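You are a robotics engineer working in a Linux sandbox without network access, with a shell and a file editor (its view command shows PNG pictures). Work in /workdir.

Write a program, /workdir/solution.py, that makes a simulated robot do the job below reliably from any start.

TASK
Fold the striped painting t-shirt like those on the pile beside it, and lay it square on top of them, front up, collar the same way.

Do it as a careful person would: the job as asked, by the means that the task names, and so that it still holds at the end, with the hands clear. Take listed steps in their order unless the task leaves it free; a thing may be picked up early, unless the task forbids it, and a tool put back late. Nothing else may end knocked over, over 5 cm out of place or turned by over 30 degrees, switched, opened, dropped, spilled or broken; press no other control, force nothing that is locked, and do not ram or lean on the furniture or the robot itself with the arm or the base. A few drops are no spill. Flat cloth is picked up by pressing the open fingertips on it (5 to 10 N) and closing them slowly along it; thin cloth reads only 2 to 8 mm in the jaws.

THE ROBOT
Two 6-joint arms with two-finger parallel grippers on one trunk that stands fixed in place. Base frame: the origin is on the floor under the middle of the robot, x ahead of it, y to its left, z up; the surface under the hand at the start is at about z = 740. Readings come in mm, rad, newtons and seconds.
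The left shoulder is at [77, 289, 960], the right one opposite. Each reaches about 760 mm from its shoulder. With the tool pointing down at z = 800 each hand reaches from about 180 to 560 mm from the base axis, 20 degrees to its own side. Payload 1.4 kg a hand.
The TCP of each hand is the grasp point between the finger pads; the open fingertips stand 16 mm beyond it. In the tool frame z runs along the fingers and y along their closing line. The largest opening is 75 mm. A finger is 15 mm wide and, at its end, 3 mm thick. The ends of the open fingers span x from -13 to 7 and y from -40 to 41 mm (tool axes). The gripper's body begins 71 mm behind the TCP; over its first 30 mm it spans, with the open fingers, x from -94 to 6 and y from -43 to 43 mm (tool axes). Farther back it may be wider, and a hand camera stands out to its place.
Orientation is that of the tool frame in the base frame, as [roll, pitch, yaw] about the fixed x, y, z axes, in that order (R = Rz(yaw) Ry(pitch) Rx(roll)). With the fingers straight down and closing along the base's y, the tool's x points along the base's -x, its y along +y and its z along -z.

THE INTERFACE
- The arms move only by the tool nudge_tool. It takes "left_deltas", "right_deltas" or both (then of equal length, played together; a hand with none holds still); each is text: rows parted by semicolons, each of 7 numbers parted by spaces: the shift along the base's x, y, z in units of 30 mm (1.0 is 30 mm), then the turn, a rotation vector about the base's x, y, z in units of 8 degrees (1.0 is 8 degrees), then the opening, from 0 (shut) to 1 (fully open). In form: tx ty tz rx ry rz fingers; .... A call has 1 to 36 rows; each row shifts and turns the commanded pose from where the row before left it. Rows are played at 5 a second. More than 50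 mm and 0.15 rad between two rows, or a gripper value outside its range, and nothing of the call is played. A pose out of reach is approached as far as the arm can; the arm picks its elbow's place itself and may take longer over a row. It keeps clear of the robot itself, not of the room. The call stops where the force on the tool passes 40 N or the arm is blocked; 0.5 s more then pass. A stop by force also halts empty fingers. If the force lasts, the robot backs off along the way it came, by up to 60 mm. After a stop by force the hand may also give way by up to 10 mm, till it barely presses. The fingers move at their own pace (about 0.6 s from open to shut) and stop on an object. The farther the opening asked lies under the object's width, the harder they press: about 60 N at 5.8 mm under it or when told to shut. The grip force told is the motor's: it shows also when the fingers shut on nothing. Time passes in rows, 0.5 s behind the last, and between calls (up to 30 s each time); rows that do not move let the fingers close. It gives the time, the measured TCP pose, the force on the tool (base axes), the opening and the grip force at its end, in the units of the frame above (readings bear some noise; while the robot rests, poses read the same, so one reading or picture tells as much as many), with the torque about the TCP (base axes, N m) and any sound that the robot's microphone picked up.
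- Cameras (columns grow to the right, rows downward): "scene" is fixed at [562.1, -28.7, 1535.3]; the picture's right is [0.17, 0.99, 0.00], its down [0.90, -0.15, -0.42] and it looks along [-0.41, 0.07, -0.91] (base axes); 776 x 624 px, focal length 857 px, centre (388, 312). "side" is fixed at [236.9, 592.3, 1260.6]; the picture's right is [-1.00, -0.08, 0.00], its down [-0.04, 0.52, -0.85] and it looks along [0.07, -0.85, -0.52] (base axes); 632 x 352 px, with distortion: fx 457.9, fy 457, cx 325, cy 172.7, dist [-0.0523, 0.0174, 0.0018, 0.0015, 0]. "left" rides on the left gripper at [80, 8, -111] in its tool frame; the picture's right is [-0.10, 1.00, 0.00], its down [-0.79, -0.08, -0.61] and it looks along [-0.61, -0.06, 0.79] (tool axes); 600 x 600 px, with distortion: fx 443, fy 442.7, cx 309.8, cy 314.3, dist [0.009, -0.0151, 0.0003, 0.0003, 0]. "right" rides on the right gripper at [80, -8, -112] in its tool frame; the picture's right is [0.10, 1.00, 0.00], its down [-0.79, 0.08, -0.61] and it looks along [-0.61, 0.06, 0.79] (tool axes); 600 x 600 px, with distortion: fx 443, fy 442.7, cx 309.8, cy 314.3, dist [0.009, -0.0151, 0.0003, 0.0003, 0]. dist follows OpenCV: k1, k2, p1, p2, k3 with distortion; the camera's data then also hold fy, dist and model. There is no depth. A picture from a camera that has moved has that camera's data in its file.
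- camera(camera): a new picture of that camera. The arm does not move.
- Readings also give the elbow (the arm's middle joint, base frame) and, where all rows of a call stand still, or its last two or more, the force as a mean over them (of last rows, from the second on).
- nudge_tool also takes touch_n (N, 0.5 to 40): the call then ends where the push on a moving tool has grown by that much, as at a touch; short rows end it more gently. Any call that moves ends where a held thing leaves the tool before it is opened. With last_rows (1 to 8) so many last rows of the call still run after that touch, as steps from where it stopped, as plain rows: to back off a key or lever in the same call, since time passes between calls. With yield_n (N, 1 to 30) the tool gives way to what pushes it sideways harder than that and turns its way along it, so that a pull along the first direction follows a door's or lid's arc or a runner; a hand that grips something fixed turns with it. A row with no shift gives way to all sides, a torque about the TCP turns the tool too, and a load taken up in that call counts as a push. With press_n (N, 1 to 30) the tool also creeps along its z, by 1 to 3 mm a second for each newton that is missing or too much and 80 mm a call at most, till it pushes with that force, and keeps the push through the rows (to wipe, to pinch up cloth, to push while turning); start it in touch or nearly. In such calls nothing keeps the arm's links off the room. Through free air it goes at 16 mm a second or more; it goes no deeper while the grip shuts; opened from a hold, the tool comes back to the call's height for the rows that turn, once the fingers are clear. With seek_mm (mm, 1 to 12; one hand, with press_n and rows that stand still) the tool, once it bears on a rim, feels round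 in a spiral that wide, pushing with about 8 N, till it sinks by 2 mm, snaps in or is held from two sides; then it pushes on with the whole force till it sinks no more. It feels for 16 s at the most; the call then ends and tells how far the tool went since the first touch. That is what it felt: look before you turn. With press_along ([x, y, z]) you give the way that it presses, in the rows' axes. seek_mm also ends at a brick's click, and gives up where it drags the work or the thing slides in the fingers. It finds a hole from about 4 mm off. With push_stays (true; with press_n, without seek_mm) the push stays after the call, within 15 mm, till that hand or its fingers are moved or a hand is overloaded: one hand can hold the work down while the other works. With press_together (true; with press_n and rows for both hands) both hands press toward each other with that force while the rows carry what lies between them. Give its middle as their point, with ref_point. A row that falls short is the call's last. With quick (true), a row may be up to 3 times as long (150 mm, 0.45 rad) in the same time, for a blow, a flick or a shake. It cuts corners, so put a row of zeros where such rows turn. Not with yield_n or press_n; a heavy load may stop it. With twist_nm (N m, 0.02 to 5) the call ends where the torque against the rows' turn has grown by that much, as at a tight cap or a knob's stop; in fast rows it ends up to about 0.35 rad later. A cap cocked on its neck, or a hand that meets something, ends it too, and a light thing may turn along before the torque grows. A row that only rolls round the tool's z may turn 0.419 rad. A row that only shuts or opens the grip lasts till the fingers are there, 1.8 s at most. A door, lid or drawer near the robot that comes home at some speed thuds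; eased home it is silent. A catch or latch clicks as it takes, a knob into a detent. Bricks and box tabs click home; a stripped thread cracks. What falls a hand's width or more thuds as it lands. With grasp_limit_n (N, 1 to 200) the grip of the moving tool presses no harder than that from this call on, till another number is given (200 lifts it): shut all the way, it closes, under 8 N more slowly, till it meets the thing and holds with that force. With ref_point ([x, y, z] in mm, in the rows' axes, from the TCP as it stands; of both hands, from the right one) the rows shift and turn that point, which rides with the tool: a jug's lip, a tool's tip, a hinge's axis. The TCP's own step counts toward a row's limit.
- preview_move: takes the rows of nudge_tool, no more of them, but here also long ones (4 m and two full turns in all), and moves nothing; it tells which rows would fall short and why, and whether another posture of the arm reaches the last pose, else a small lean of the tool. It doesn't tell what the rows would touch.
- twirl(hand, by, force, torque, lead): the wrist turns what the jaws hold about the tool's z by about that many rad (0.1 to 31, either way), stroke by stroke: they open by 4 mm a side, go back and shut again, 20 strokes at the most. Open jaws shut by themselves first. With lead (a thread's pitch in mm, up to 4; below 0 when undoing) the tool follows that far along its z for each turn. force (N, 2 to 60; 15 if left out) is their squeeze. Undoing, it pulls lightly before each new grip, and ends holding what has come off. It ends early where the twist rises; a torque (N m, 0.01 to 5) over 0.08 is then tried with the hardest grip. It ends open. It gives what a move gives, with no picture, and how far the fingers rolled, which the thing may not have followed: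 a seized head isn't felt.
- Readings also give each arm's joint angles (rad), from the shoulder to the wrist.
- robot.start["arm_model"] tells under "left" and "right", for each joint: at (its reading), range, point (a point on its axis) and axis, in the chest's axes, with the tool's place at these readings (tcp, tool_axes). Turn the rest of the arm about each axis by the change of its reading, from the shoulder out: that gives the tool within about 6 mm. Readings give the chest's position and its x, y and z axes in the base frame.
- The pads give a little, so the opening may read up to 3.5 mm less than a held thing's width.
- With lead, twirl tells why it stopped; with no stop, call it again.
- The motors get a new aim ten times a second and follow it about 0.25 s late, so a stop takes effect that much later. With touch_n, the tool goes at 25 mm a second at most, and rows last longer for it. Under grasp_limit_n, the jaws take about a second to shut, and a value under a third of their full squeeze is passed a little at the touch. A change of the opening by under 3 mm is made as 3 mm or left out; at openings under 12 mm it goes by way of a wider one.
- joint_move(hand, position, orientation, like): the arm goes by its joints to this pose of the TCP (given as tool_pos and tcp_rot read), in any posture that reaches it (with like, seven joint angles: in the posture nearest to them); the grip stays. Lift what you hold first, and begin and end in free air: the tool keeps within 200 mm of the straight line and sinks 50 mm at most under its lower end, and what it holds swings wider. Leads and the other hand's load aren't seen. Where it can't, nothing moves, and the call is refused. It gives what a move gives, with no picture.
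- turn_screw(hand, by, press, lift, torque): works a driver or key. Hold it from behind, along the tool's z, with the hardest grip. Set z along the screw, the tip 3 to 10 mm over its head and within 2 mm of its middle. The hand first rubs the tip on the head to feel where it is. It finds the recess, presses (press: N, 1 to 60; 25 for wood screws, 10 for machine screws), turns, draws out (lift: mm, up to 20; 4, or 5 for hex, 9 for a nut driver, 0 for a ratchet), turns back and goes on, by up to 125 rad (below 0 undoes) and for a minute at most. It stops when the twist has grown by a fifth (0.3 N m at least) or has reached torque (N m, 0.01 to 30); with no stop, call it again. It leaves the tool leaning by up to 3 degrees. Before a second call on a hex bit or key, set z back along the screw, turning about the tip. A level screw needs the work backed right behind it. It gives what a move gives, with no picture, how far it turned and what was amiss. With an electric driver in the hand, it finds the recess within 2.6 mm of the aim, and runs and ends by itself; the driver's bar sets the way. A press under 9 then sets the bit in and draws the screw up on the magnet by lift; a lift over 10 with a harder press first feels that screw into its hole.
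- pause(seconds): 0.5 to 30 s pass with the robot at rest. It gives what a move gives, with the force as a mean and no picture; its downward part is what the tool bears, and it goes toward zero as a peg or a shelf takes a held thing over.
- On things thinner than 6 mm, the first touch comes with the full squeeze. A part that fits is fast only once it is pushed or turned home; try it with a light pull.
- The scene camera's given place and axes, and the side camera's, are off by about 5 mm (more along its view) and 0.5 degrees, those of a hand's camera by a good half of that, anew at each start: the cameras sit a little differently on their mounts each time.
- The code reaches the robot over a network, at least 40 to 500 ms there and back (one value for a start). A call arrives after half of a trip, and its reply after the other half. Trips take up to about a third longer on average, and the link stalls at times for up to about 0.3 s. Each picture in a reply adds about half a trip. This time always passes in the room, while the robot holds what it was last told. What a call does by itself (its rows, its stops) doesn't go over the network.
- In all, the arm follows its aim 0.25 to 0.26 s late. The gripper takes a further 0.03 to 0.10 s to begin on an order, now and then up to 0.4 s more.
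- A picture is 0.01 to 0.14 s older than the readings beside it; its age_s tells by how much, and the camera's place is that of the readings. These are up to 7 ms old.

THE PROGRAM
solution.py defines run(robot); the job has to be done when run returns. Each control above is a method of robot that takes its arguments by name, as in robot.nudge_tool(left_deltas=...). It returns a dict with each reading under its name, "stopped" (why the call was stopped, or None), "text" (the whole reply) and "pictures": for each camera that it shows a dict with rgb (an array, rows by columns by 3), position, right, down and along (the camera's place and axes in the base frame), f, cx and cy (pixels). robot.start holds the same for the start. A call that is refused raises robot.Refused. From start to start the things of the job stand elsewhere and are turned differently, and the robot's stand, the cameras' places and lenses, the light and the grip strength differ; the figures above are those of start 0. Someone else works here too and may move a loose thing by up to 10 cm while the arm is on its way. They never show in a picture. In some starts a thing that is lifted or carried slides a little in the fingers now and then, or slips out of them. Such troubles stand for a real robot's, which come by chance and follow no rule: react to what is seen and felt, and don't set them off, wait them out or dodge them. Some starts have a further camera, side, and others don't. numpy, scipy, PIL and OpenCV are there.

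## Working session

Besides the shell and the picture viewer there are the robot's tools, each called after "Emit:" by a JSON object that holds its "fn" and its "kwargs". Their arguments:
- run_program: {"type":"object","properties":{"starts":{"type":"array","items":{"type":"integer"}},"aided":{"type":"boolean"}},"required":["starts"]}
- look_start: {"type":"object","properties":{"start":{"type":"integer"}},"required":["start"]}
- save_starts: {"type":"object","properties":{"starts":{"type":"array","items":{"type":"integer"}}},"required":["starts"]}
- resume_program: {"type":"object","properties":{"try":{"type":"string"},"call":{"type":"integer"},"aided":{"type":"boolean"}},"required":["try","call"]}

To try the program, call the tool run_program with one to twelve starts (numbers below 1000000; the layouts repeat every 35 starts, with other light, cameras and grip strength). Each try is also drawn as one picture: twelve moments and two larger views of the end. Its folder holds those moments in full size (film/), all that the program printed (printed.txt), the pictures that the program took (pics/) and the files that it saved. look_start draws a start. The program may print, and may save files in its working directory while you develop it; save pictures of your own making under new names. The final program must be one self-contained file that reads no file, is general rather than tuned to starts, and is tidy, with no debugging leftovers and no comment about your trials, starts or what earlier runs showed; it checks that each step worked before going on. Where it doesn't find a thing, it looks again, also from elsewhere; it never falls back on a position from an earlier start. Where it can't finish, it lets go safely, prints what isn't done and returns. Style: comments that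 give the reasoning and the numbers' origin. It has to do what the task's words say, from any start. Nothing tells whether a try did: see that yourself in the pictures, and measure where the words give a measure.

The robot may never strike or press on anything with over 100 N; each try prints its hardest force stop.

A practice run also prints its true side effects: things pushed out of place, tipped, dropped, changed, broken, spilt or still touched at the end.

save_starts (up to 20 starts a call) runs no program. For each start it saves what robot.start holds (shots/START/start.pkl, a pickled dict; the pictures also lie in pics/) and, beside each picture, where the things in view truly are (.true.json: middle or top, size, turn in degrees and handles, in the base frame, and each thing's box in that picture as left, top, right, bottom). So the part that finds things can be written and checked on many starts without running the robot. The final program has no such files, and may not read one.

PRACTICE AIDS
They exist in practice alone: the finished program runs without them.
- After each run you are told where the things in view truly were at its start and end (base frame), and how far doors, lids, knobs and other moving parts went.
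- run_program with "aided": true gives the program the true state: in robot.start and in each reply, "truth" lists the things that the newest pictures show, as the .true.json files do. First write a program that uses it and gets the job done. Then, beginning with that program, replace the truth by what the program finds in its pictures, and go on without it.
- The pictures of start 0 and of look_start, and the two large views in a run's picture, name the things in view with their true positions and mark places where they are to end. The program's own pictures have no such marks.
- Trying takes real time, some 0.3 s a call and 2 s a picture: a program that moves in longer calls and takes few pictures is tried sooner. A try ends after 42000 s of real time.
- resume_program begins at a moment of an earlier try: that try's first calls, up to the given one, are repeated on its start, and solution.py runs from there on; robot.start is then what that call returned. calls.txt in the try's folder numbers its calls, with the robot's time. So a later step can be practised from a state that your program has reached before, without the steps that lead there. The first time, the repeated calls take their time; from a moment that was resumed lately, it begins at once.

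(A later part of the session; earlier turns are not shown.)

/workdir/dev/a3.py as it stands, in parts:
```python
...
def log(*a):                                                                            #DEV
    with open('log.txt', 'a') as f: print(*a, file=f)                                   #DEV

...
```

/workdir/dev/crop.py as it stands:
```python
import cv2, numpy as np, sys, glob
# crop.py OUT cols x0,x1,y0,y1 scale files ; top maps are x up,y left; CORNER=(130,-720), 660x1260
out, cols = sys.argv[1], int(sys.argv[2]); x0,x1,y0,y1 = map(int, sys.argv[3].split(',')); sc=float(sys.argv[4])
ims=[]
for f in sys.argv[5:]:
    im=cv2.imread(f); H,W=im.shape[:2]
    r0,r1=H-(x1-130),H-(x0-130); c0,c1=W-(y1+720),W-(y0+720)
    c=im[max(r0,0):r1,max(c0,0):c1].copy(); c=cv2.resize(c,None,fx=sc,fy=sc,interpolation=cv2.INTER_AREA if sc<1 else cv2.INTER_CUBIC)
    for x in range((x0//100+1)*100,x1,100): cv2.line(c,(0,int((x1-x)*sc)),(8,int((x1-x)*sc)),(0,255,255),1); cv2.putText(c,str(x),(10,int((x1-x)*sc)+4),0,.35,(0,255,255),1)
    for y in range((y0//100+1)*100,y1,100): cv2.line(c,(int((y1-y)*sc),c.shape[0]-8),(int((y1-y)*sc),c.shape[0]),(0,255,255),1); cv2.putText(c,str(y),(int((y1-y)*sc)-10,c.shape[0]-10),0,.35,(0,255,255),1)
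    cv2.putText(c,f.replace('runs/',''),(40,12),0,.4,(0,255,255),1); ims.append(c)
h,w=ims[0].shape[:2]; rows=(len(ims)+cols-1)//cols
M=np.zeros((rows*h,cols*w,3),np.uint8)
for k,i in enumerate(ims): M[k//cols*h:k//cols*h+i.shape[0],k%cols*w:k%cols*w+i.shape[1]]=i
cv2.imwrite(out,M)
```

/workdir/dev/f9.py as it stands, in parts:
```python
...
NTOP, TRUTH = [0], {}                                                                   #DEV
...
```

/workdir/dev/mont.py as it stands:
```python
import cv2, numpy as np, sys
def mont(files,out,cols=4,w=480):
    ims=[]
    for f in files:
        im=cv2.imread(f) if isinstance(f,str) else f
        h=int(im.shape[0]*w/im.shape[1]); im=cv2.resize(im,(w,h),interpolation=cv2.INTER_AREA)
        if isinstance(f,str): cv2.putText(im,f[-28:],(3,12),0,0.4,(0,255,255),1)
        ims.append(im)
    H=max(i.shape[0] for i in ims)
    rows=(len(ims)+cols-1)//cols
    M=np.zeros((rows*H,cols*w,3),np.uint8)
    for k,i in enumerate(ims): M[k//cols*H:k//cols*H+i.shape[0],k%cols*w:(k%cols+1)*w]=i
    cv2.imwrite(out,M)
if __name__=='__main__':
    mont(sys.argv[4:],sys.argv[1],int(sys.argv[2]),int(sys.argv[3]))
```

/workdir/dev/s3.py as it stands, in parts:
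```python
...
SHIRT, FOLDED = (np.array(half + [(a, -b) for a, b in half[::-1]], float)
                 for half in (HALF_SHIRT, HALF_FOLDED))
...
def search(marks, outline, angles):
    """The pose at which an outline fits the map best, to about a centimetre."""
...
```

View /tmp/a.png

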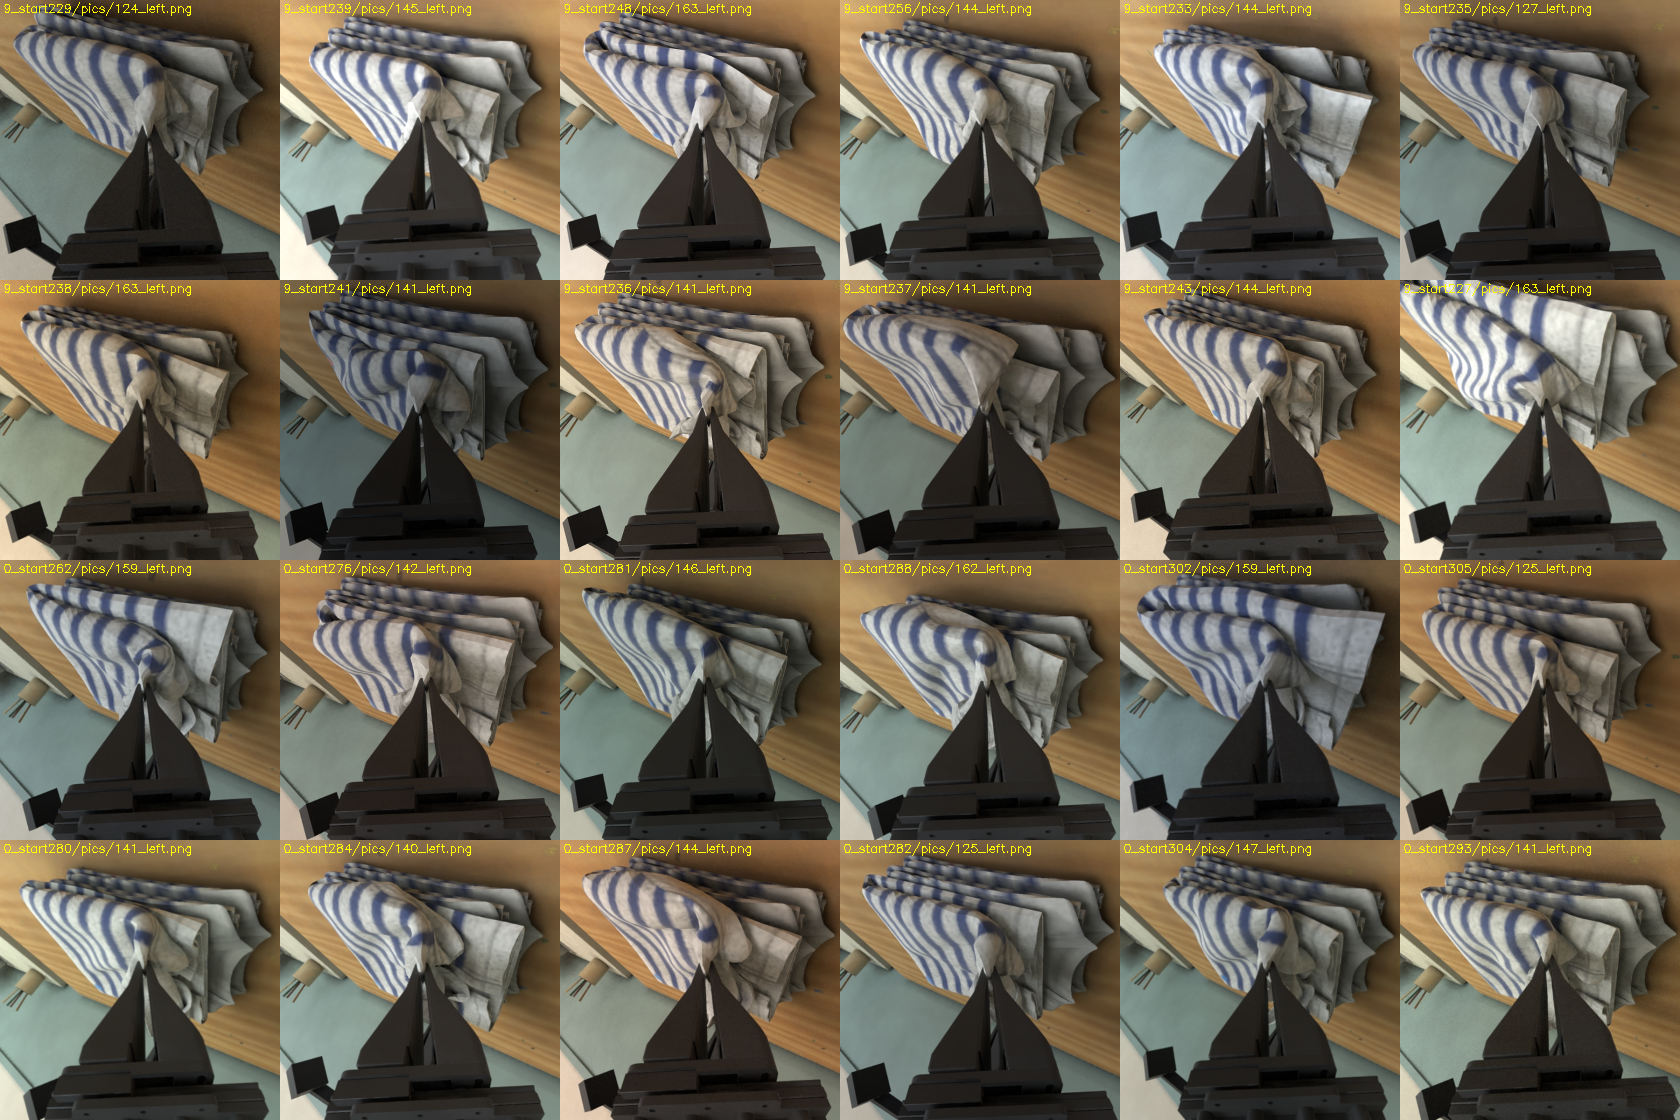

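```bash
cd /workdir && python3 dev/mont.py /tmp/a.png 4 420 $(python3 dev/picat.py drag1:right,drag1:side,S41:right,S41:scene runs/020_start{280,287,281}); ls runs/020_start280/film
```

```text
00_0s.png
01_20s.png
02_49s.png
03_67s.png
04_84s.png
05_95s.png
06_132s.png
07_142s.png
08_171s.png
09_188s.png
10_221s.png
11_243s.png
```

View /tmp/a.png

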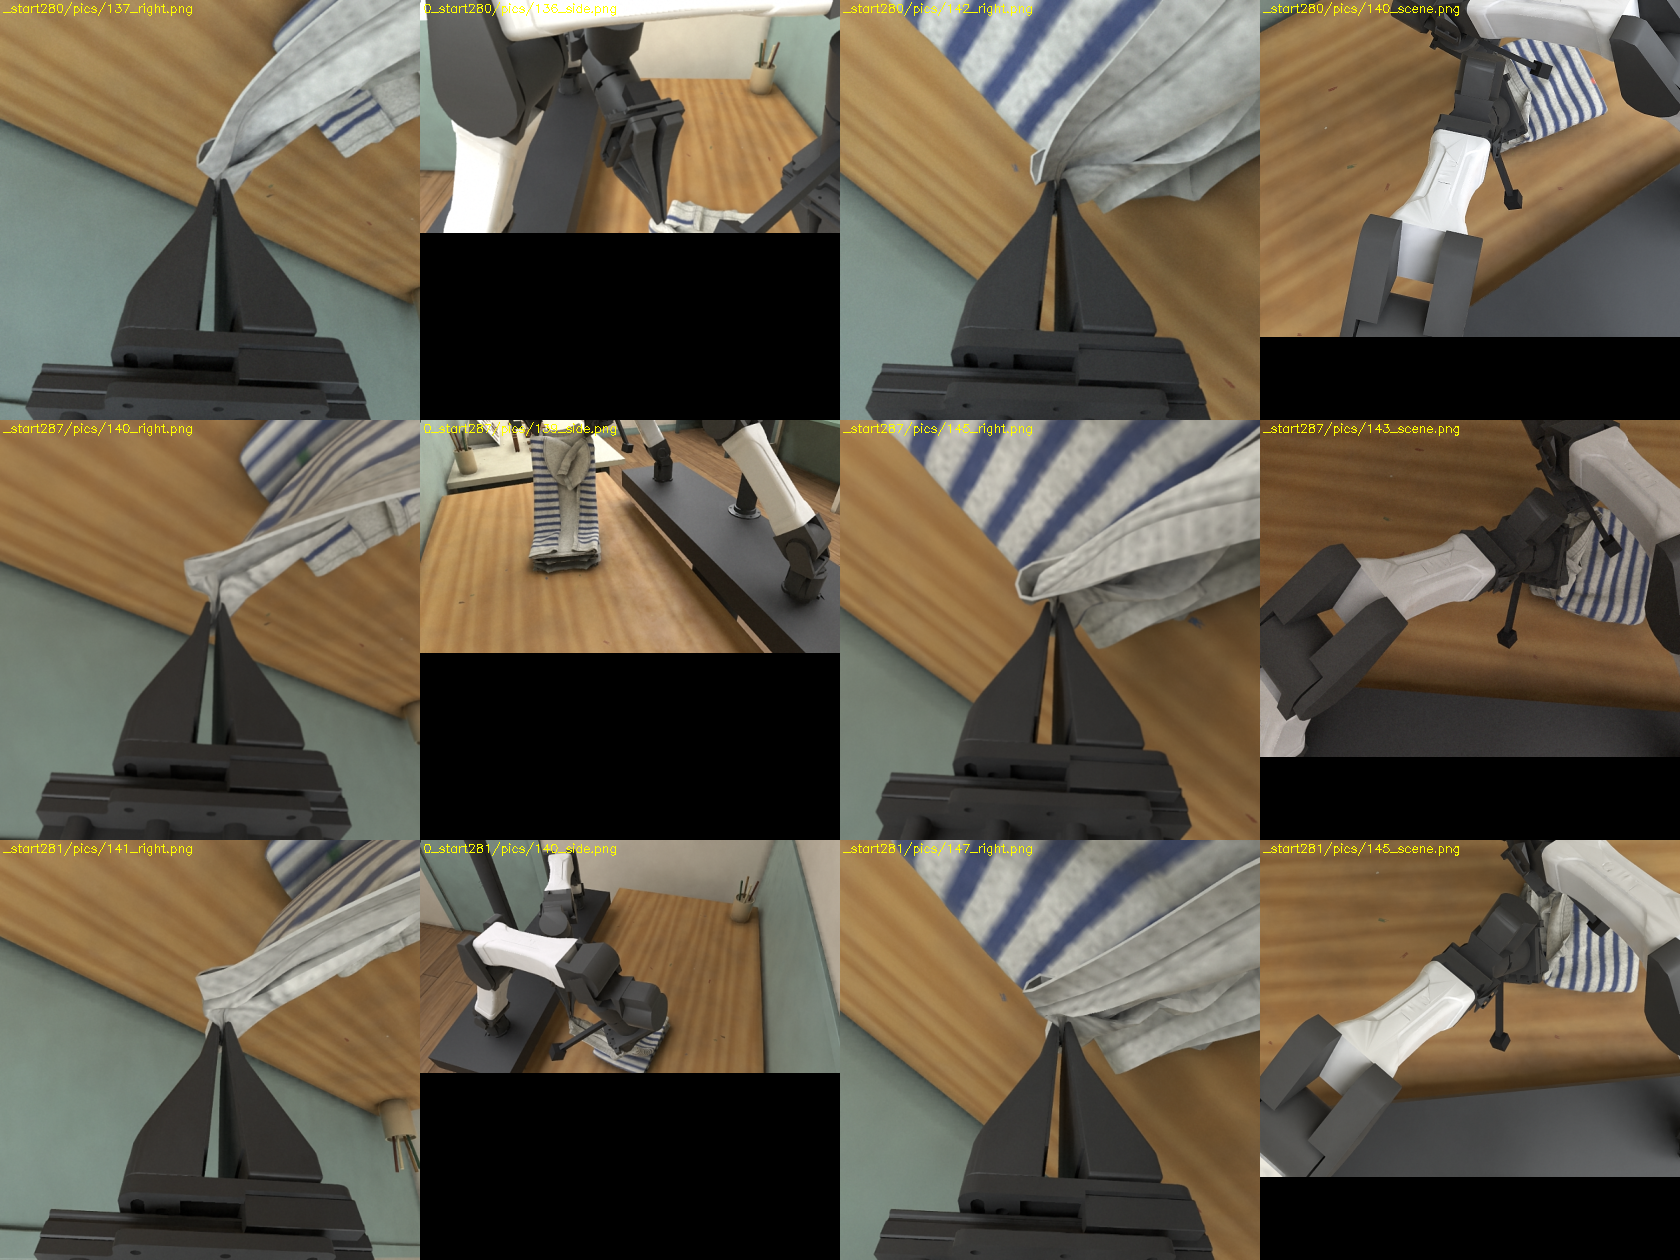

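```bash
cd /workdir && python3 dev/mont.py /tmp/a.png 5 340 $(python3 dev/picat.py pull1:right,drag1:right,drag1:side,drag1:scene,S41:left runs/020_start{262,302,281,305}); grep -h "TRUTH \(hem\|drag\) hirt\|S4 length\| pull \| drag " runs/020_start{262,302,281,305}/log.txt | cut -c1-210; python3 dev/crop.py /tmp/b.png 4 300,680,-120,480 0.7 $(for s in 262 302 281 305; do ls runs/020_start$s/top*shape.png | tail -1; done)
```

```text
    S4 length 399 span 141 aside 2 skew -4.8
.. pull slack/stand/table/gap [  8. 117.  95.  15.] spare 0 of 13 end [ 356. -147.  932.  -56.   55.   -5.  494. -173.  928.   30.   17.   -5.]
    TRUTH hem hirt [433. -42. 809.] [ 432.  159.  762.  481.  140.  755.  353. -111.  869.  452. -112.  867.] [ 423. -188.  920.] [946.]
.. drag slack/stand/table/gap [  8. 126. 191.  27.] spare 11 of 10 end [ 322. -315. 1036.  -58.   61.   -2.  459. -343. 1038.   30.   16.   -1.]
    TRUTH drag  low [ 428. -160.  750.] [-12.] [0]
    TRUTH drag t up [ 420. -169.  771.] [-12.] [0]
    TRUTH drag hirt [ 396. -242.  886.] [ 382.  -67.  798.  444.  -77.  798.  321. -290.  964.  418. -291.  962.] [ 387. -358. 1026.] [1049.]
    S4 length 399 span 147 aside 2 skew 4.0
.. pull slack/stand/table/gap [  8. 124.  95.  16.] spare 0 of 13 end [ 353. -140.  928.  -59.   55.   -5.  496. -177.  932.   28.   16.   -5.]
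    TRUTH hem hirt [446. -40. 806.] [ 448.  177.  757.  500.  134.  746.  368. -118.  879.  465. -117.  859.] [ 413. -187.  920.] [937.]
.. drag slack/stand/table/gap [  9. 132. 189.  75.] spare 0 of 9 end [ 312. -306. 1035.  -60.   59.   -1.  454. -343. 1039.   28.   16.    0.]
    TRUTH drag  low [ 420. -156.  750.] [-10.] [0]
    TRUTH drag t up [ 419. -165.  771.] [-15.] [0]
    TRUTH drag hirt [ 395. -233.  887.] [ 377.  -40.  790.  446.  -76.  790.  324. -290.  982.  420. -292.  953.] [ 373. -352. 1026.] [1044.]
    S4 length 398 span 146 aside -0 skew 0.2
.. pull slack/stand/table/gap [  8. 104.  93.  16.] spare 0 of 13 end [ 356. -158.  930.  -54.   55.   -5.  500. -181.  930.   33.   17.   -5.]
    TRUTH hem hirt [436. -53. 809.] [ 434.  155.  757.  465.  127.  754.  360. -134.  883.  450. -115.  861.] [ 418. -197.  924.] [939.]
.. drag slack/stand/table/gap [  7. 115. 190.  15.] spare 0 of 9 end [ 330. -325. 1037.  -58.   61.  -10.  474. -348. 1037.   34.   22.   -0.]
    TRUTH drag  low [ 438. -166.  750.] [-11.] [0]
    TRUTH drag t up [ 424. -177.  771.] [-9.] [0]
    TRUTH drag hirt [ 408. -254.  887.] [ 398.  -74.  796.  443.  -95.  797.  336. -310.  982.  424. -297.  953.] [ 394. -365. 1030.] [1046.]
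    S4 length 399 span 140 aside -1 skew -2.4
.. pull slack/stand/table/gap [  8. 132.  95.  15.] spare 0 of 13 end [ 367. -156.  931.  -57.   55.   -5.  504. -185.  929.   30.   17.   -5.]
    TRUTH hem hirt [453. -55. 809.] [ 484.  126.  752.  505.  134.  749.  366. -121.  871.  470. -118.  876.] [ 435. -198.  917.] [940.]
.. drag slack/stand/table/gap [  8. 140. 192.  21.] spare 0 of 9 end [ 331. -324. 1039.  -60.   66.   -2.  468. -352. 1035.   29.   17.   -3.]
    TRUTH drag  low [ 442. -167.  750.] [-13.] [0]
    TRUTH drag t up [ 430. -179.  771.] [-13.] [0]
    TRUTH drag hirt [ 415. -253.  888.] [ 439.  -98.  793.  467.  -89.  791.  331. -297.  966.  433. -289.  968.] [ 399. -362. 1028.] [1047.]
```

View /tmp/a.png

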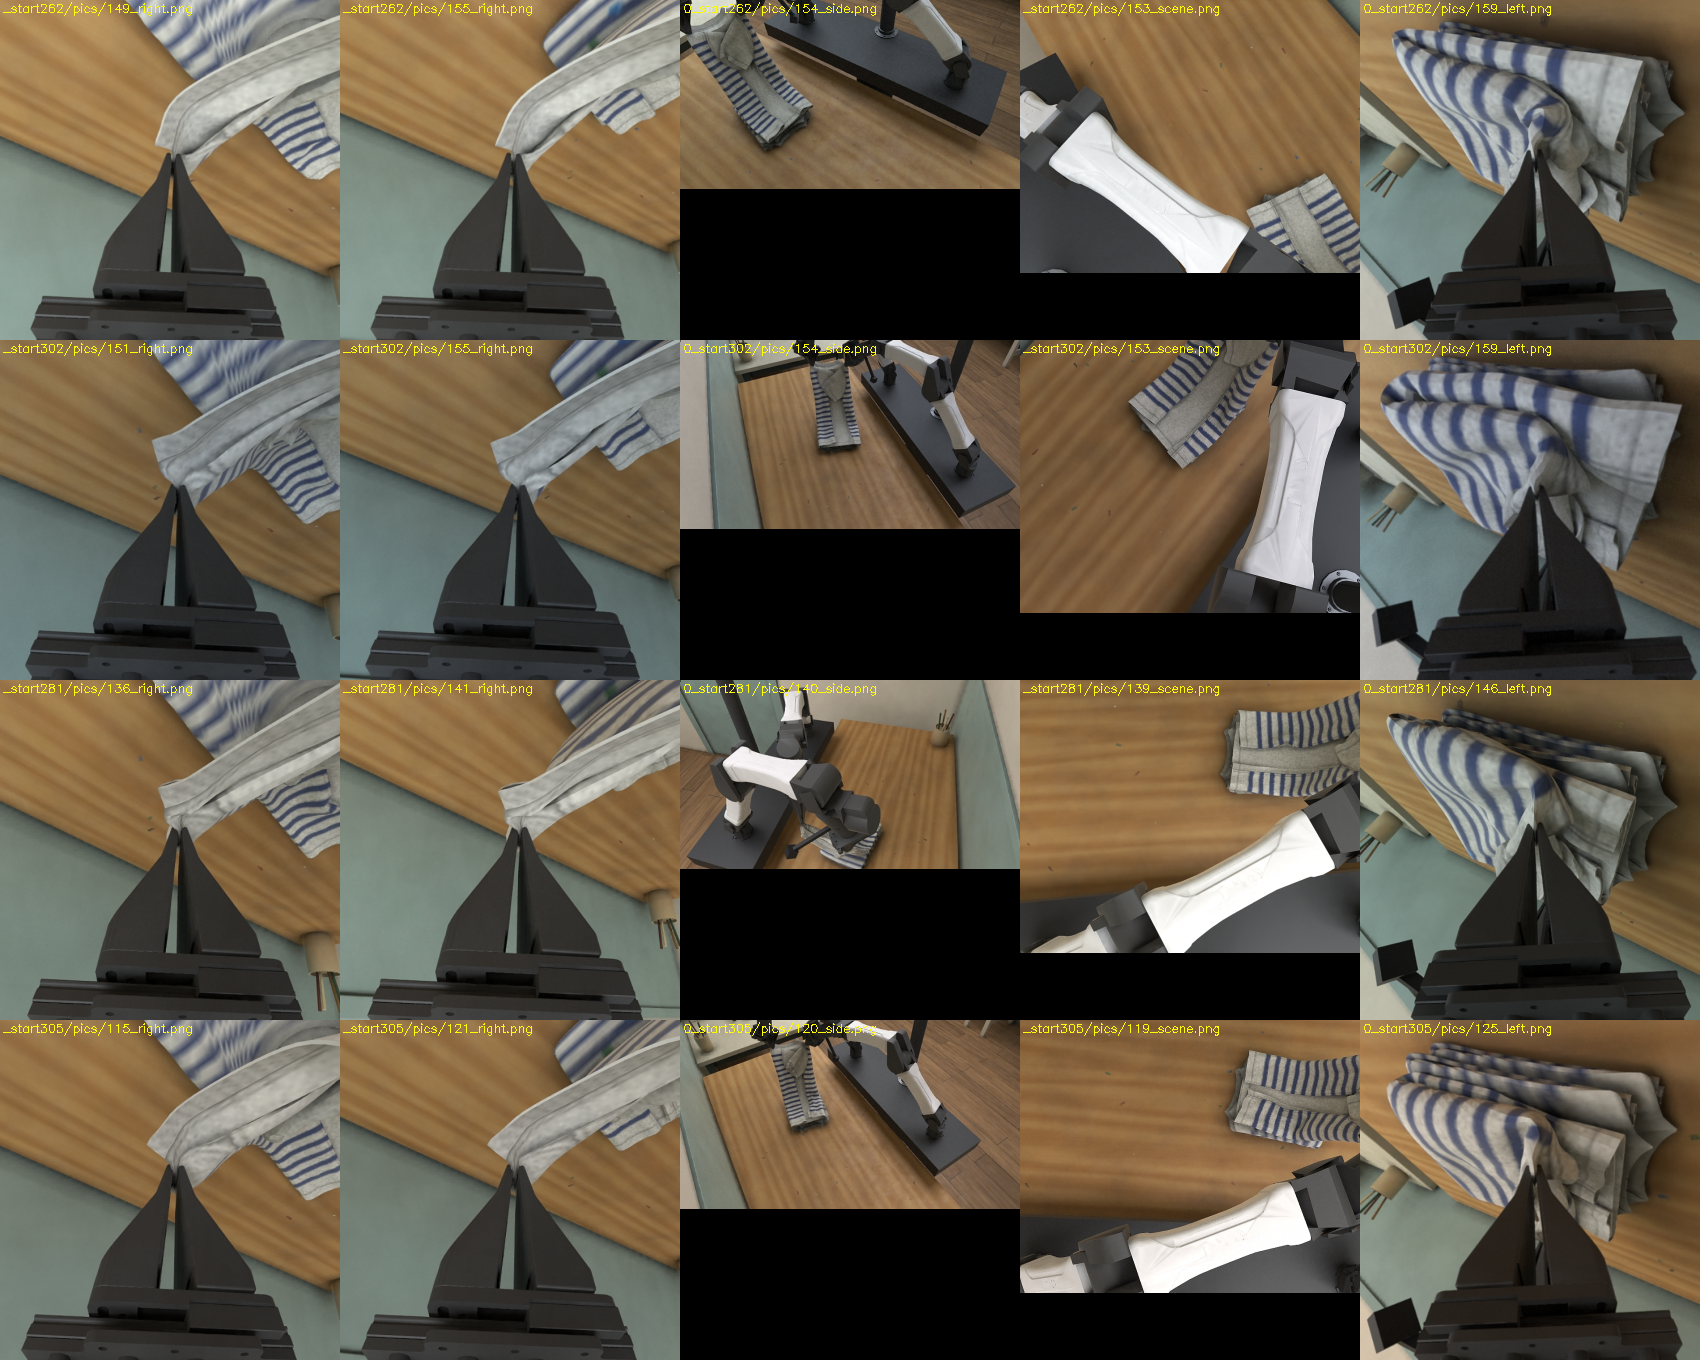

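View /tmp/b.png

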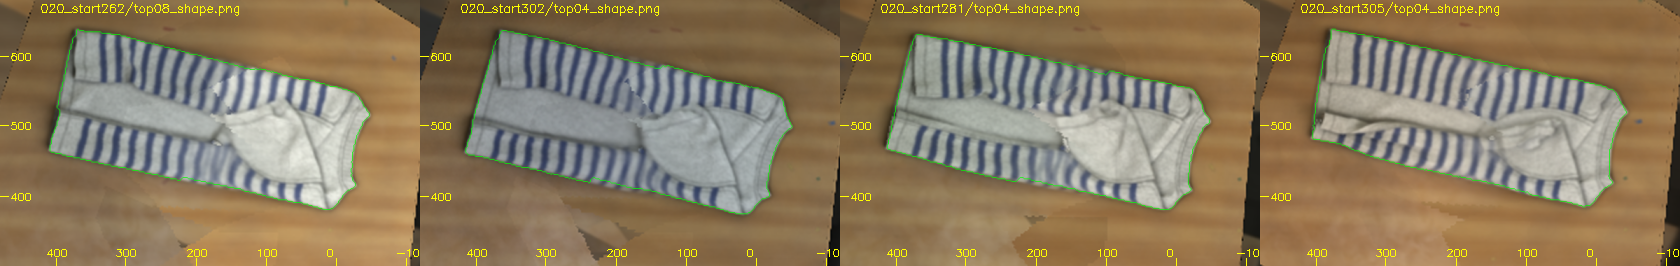

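```bash
cd /workdir && python3 - <<'EOF'
import sys,re,glob,numpy as np
nums=lambda t:np.array([float(x) for x in re.findall(r'-?\d+\.?\d*(?:e-?\d+)?',t)])
for b in ('019','020'):
    for d in sorted(glob.glob('runs/%s_start*'%b)):
        L=open(d+'/log.txt').read().split('\n'); out=[]; last=''
        for i,l in enumerate(L):
            if re.match(r'(\.\.|!!) turn',l): last='C'
            elif re.match(r'(\.\.|!!) push',l): last='P'
            elif re.match(r'(\.\.|!!) S4',l): last='||'
            if l.startswith('    TRUTH pile  low') and 't up' in L[i+1] and last:
                lo,up=nums(l[19:]),nums(L[i+1][19:]); a=np.radians(up[3]+90); dd=lo[:2]-up[:2]
                out.append('%s(%d,%d,%d)'%(last,dd@[np.cos(a),np.sin(a)],dd@[-np.sin(a),np.cos(a)],lo[3]-up[3])); last=''
        sh=re.findall(r'SHIRT .*? agree \S+ \S+ (.*)','\n'.join(L))[-1]
        print(d[-3:],' '.join(out), nums(sh)[6:])
EOF
python3 dev/mont.py /tmp/a.png 3 560 runs/020_start280/film/1[01]* runs/020_start305/film/1[01]* $(python3 dev/picat.py sideview1:right runs/020_start{280,305})
```

```text
227 P(13,3,-1) C(12,-5,0) ||(12,-5,0) C(14,2,-1) P(12,-1,-1) [-0.2  0.5  0.6  2.4  0.1  0.3]
229 P(12,4,0) C(11,-19,2) ||(11,-19,2) C(12,-7,2) P(10,-5,0) [ 0.6 -0.4  0.8  1.  -0.8  2.5]
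233 P(12,2,-2) C(14,-8,0) C(15,-22,-5) ||(15,-22,-5) C(19,-7,-3) P(20,-4,-2) P(19,-2,-1) P(20,-2,-1) [ 1.   0.   0.9  2.2 -2.6  0.5]
235 P(12,5,-1) C(12,-14,-3) ||(12,-14,-3) C(16,-8,-3) P(15,-6,-1) [ 0.2  0.2  0.5  0.9 -0.8 -2.8]
236 P(12,4,-1) C(13,-7,-1) C(15,-9,0) ||(15,-9,0) C(15,-1,-1) P(15,-4,0) [ 0.4  0.3  0.4 -0.4 -1.7  3.7]
237 P(12,3,-1) C(21,-19,-2) ||(21,-19,-2) C(24,-8,-3) P(22,-4,0) [ 0.3 -0.2  1.1  3.  -0.2 -0.3]
238 P(13,4,0) C(12,-9,-1) C(11,-11,-2) C(13,-18,2) ||(13,-18,2) C(14,-5,1) P(15,-4,1) [ 0.3  0.   1.   1.8 -1.2  1.2]
239 P(13,6,-1) C(10,-6,0) ||(10,-6,0) C(14,0,0) P(13,-5,0) P(14,0,0) C(15,0,1) P(14,-2,1) [-0.4  0.3 -0.1 -4.3  0.9 -2.8]
241 P(12,5,0) C(11,-5,0) ||(11,-5,0) C(13,1,1) P(12,-2,0) [ 0.2  0.4  0.9  1.8 -1.1  1.3]
243 P(12,5,0) C(10,-7,0) ||(10,-7,0) C(13,-2,1) P(12,-2,1) [-0.3  0.4  0.2 -1.   1.9  1.6]
248 P(13,4,0) C(12,-6,-2) C(14,-11,-1) ||(14,-11,-1) C(15,-1,-2) P(15,-4,-1) [-0.1  1.3  0.7  1.7  1.9 -2.5]
256 P(13,1,-1) C(11,-9,-1) ||(11,-9,-1) C(14,0,0) P(11,-4,0) [ 0.4  0.3  0.5 -0.  -2.7 -3.5]
262 P(13,4,-1) C(10,-5,0) ||(10,-5,0) C(13,2,0) P(11,-2,-1) [ 0.4  0.5  0.9  2.2 -0.2  1.6]
276 P(12,3,0) C(11,-5,0) ||(11,-5,0) C(13,3,0) P(12,0,0) [-0.1  0.5  0.8  1.9 -1.3  0.8]
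280 P(12,2,-1) C(11,-7,-1) ||(11,-7,-1) C(15,0,-1) P(15,20,5) [ 0.1 -0.   0.3 -1.3 -0.2 -4.3]
281 P(13,2,-1) C(12,-6,-1) C(13,-12,-2) ||(13,-12,-2) C(16,0,-2) P(14,-4,-1) [ 0.   0.1  0.6 -1.4  1.2 -2.5]
282 P(12,4,0) C(9,-9,0) ||(9,-9,0) C(11,0,0) P(11,-5,-1) [ 0.4 -0.3  0.7  0.5 -2.6 -1.3]
284 P(13,3,-1) C(14,-9,-1) ||(14,-9,-1) C(17,0,0) P(15,-3,0) [ 0.4  0.4  0.7  1.9 -2.  -5. ]
287 P(13,4,-1) C(12,-7,0) ||(12,-7,0) C(15,1,0) P(14,-3,-1) [-0.   0.5  1.2  3.9 -0.6  2.1]
288 P(12,2,-1) C(5,0,-1) C(9,-6,0) ||(10,-6,0) C(13,3,0) P(12,1,0) [ 0.4 -0.4  1.3  2.6 -0.7 -2.3]
293 P(12,0,-2) C(13,-8,-1) ||(13,-8,-1) C(15,-2,-1) P(14,-1,1) [ 0.3  0.2  0.6 -1.5  0.   1.2]
302 P(12,2,-2) C(13,7,-7) C(14,-17,-4) C(8,1,5) ||(8,1,5) C(9,5,0) P(7,0,0) [ 0.7  0.5  1.2  4.8 -2.1  1.6]
304 P(12,4,-1) C(10,-6,0) ||(10,-6,0) C(13,1,0) P(11,-2,-1) [ 0.1 -0.1  0.7 -0.4 -1.2 -5.6]
305 P(13,4,-1) C(14,-8,0) ||(14,-8,0) C(17,0,1) P(17,8,3) [ 0.  -0.2  0.5  1.  -0.8 -2.7]
```

View /tmp/a.png

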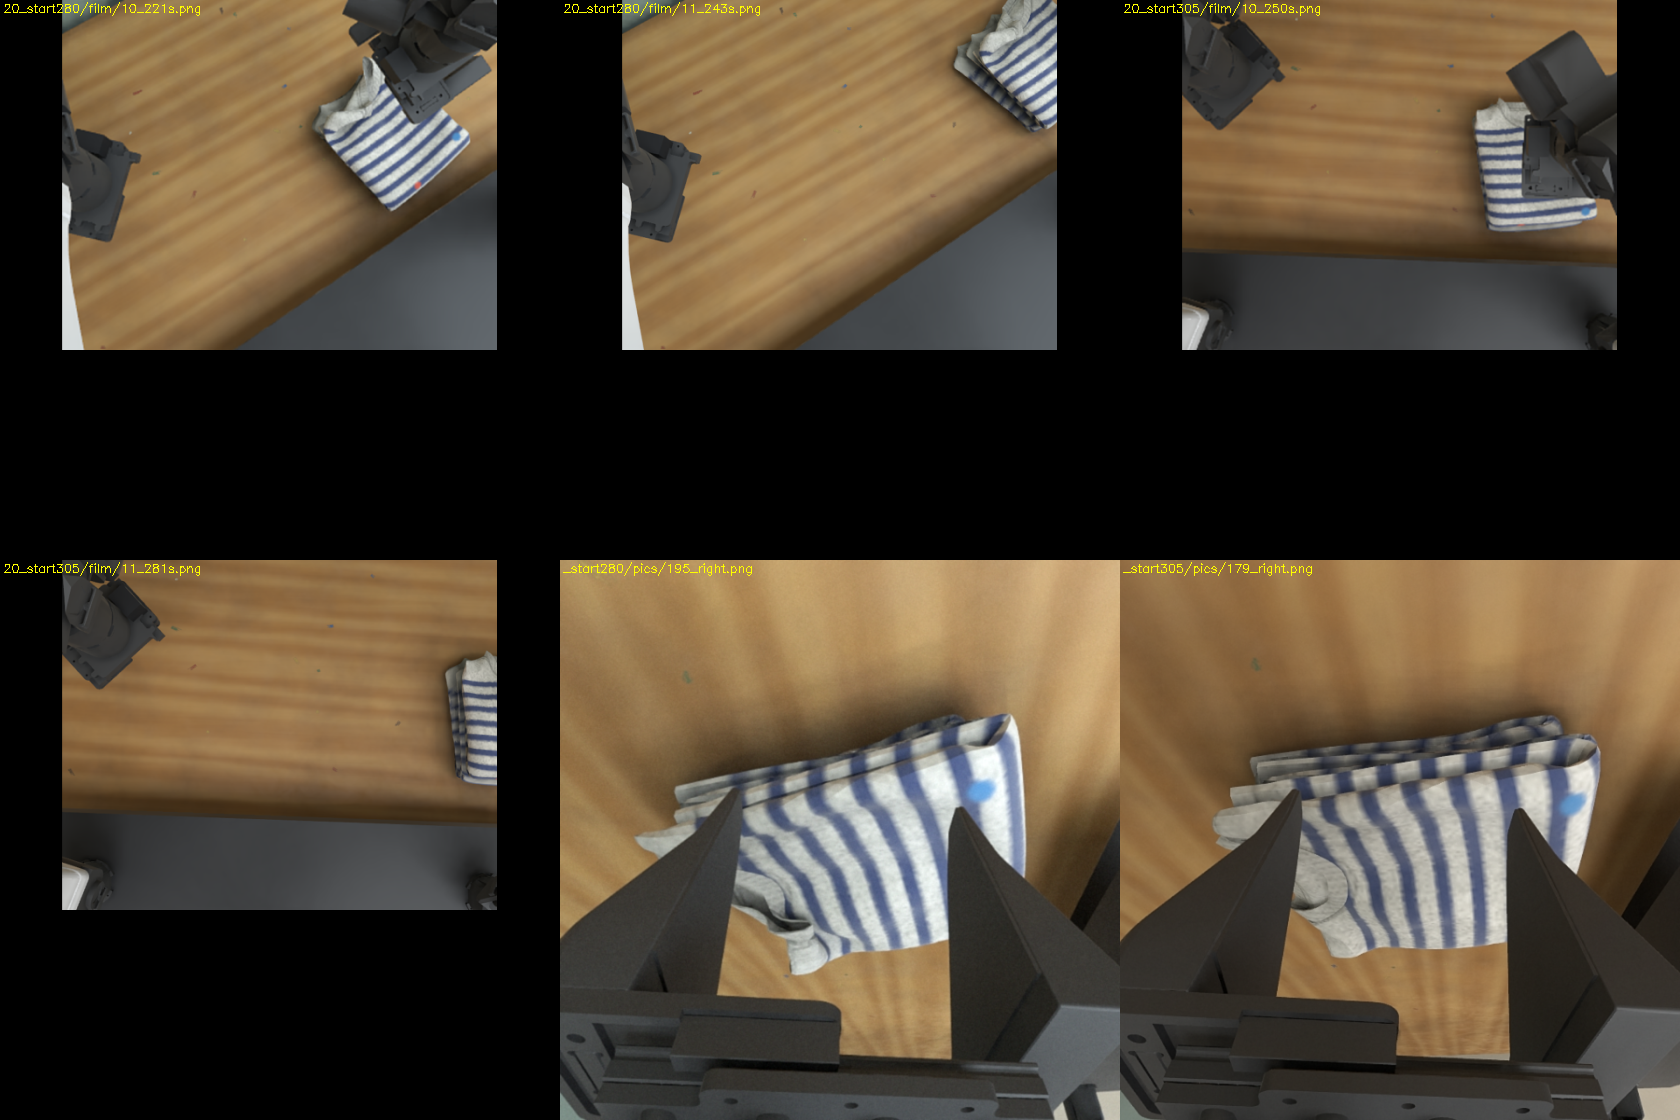

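```bash
cd /workdir && python3 - <<'EOF'
import sys,re,glob,numpy as np
np.set_printoptions(precision=2,suppress=True,linewidth=200)
nums=lambda t:np.array([float(x) for x in re.findall(r'-?\d+\.?\d*(?:e-?\d+)?',t)])
A=[];B=[];SH=[];PI=[];HV=[];H2=[];SE=[];RS=[];N=[]
for d in sorted(glob.glob('runs/01[789]_start*')+glob.glob('runs/020_start*')):
    t=open(d+'/log.txt').read()
    W=[nums(x) for x in re.findall(r'SHAPE.*widths (.*)',t)]; A.append(W[0]); B.append(W[1])
    SH+=[nums(x) for x in re.findall(r'SHIRT .*? agree (\S+ \S+)',t)]
    PI+=[nums(x) for x in re.findall(r'PILE .*? agree (\S+ \S+)',t)]
    HV+=[nums(x) for x in re.findall(r'HOVER \[.*? agree (\S+ \S+)',t)]
    H2+=[nums(x) for x in re.findall(r'HOVER agree (\S+ \S+)',t)]
    SE+=[nums(x) for x in re.findall(r'seen (.*)',t)]
    RS.append(abs(nums(re.search(r'RESULT (.*)',t)[1])).max())
    for l in re.findall(r'(?:TROUBLE|FAILED|PREVIEW).*',t): N.append(d[-12:]+' '+l[:110])
for n,X in zip('A B SHIRT PILE HOVER HOVER2 SEEN'.split(),(A,B,SH,PI,HV,H2,SE)):
    X=np.array(X); print(n,len(X),'min',X.min(0),'mean',X.mean(0),'max',X.max(0))
print(np.sort(RS).round()); print(len(N)); print('\n'.join(x for x in N if 'PREVIEW' not in x))
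EOF
```

```text
A 48 min [237.1 315.2 230.  242.1 232.3] mean [257.96 327.   242.63 251.48 246.92] max [270.2 338.  257.6 265.6 265.2]
B 48 min [162.5 165.9 166.8 170.6 156.2] mean [178.3  176.48 176.21 180.66 174.9 ] max [189.  184.  184.4 189.2 191.4]
SHIRT 81 min [0.75 0.98] mean [0.91 1.  ] max [0.99 1.  ]
PILE 408 min [0.7  0.86] mean [0.88 0.99] max [1. 1.]
HOVER 48 min [0.26 0.86] mean [0.28 0.98] max [0.31 1.  ]
HOVER2 96 min [0.21 0.9 ] mean [0.35 0.97] max [0.51 1.  ]
SEEN 96 min [    0.98 71832.  ] mean [    0.99 93755.5 ] max [     1. 115416.]
[ 5.  6.  6.  7.  7.  8.  8.  9. 10. 10. 10. 10. 10. 11. 11. 11. 12. 12. 12. 12. 13. 13. 13. 13. 13. 14. 15. 15. 15. 16. 16. 16. 16. 16. 16. 17. 17. 17. 17. 17. 17. 18. 19. 19. 20. 22. 22. 27.]
121
018_start221 TROUBLE return_pile the pile is not back in its place
018_start221 TROUBLE return_pile the pile is not back in its place
018_start221 FAILED the pile is not back in its place
019_start239 TROUBLE return_pile a move was stopped: stopped in row 27 (right hand): the force on the tool passed its limit
```

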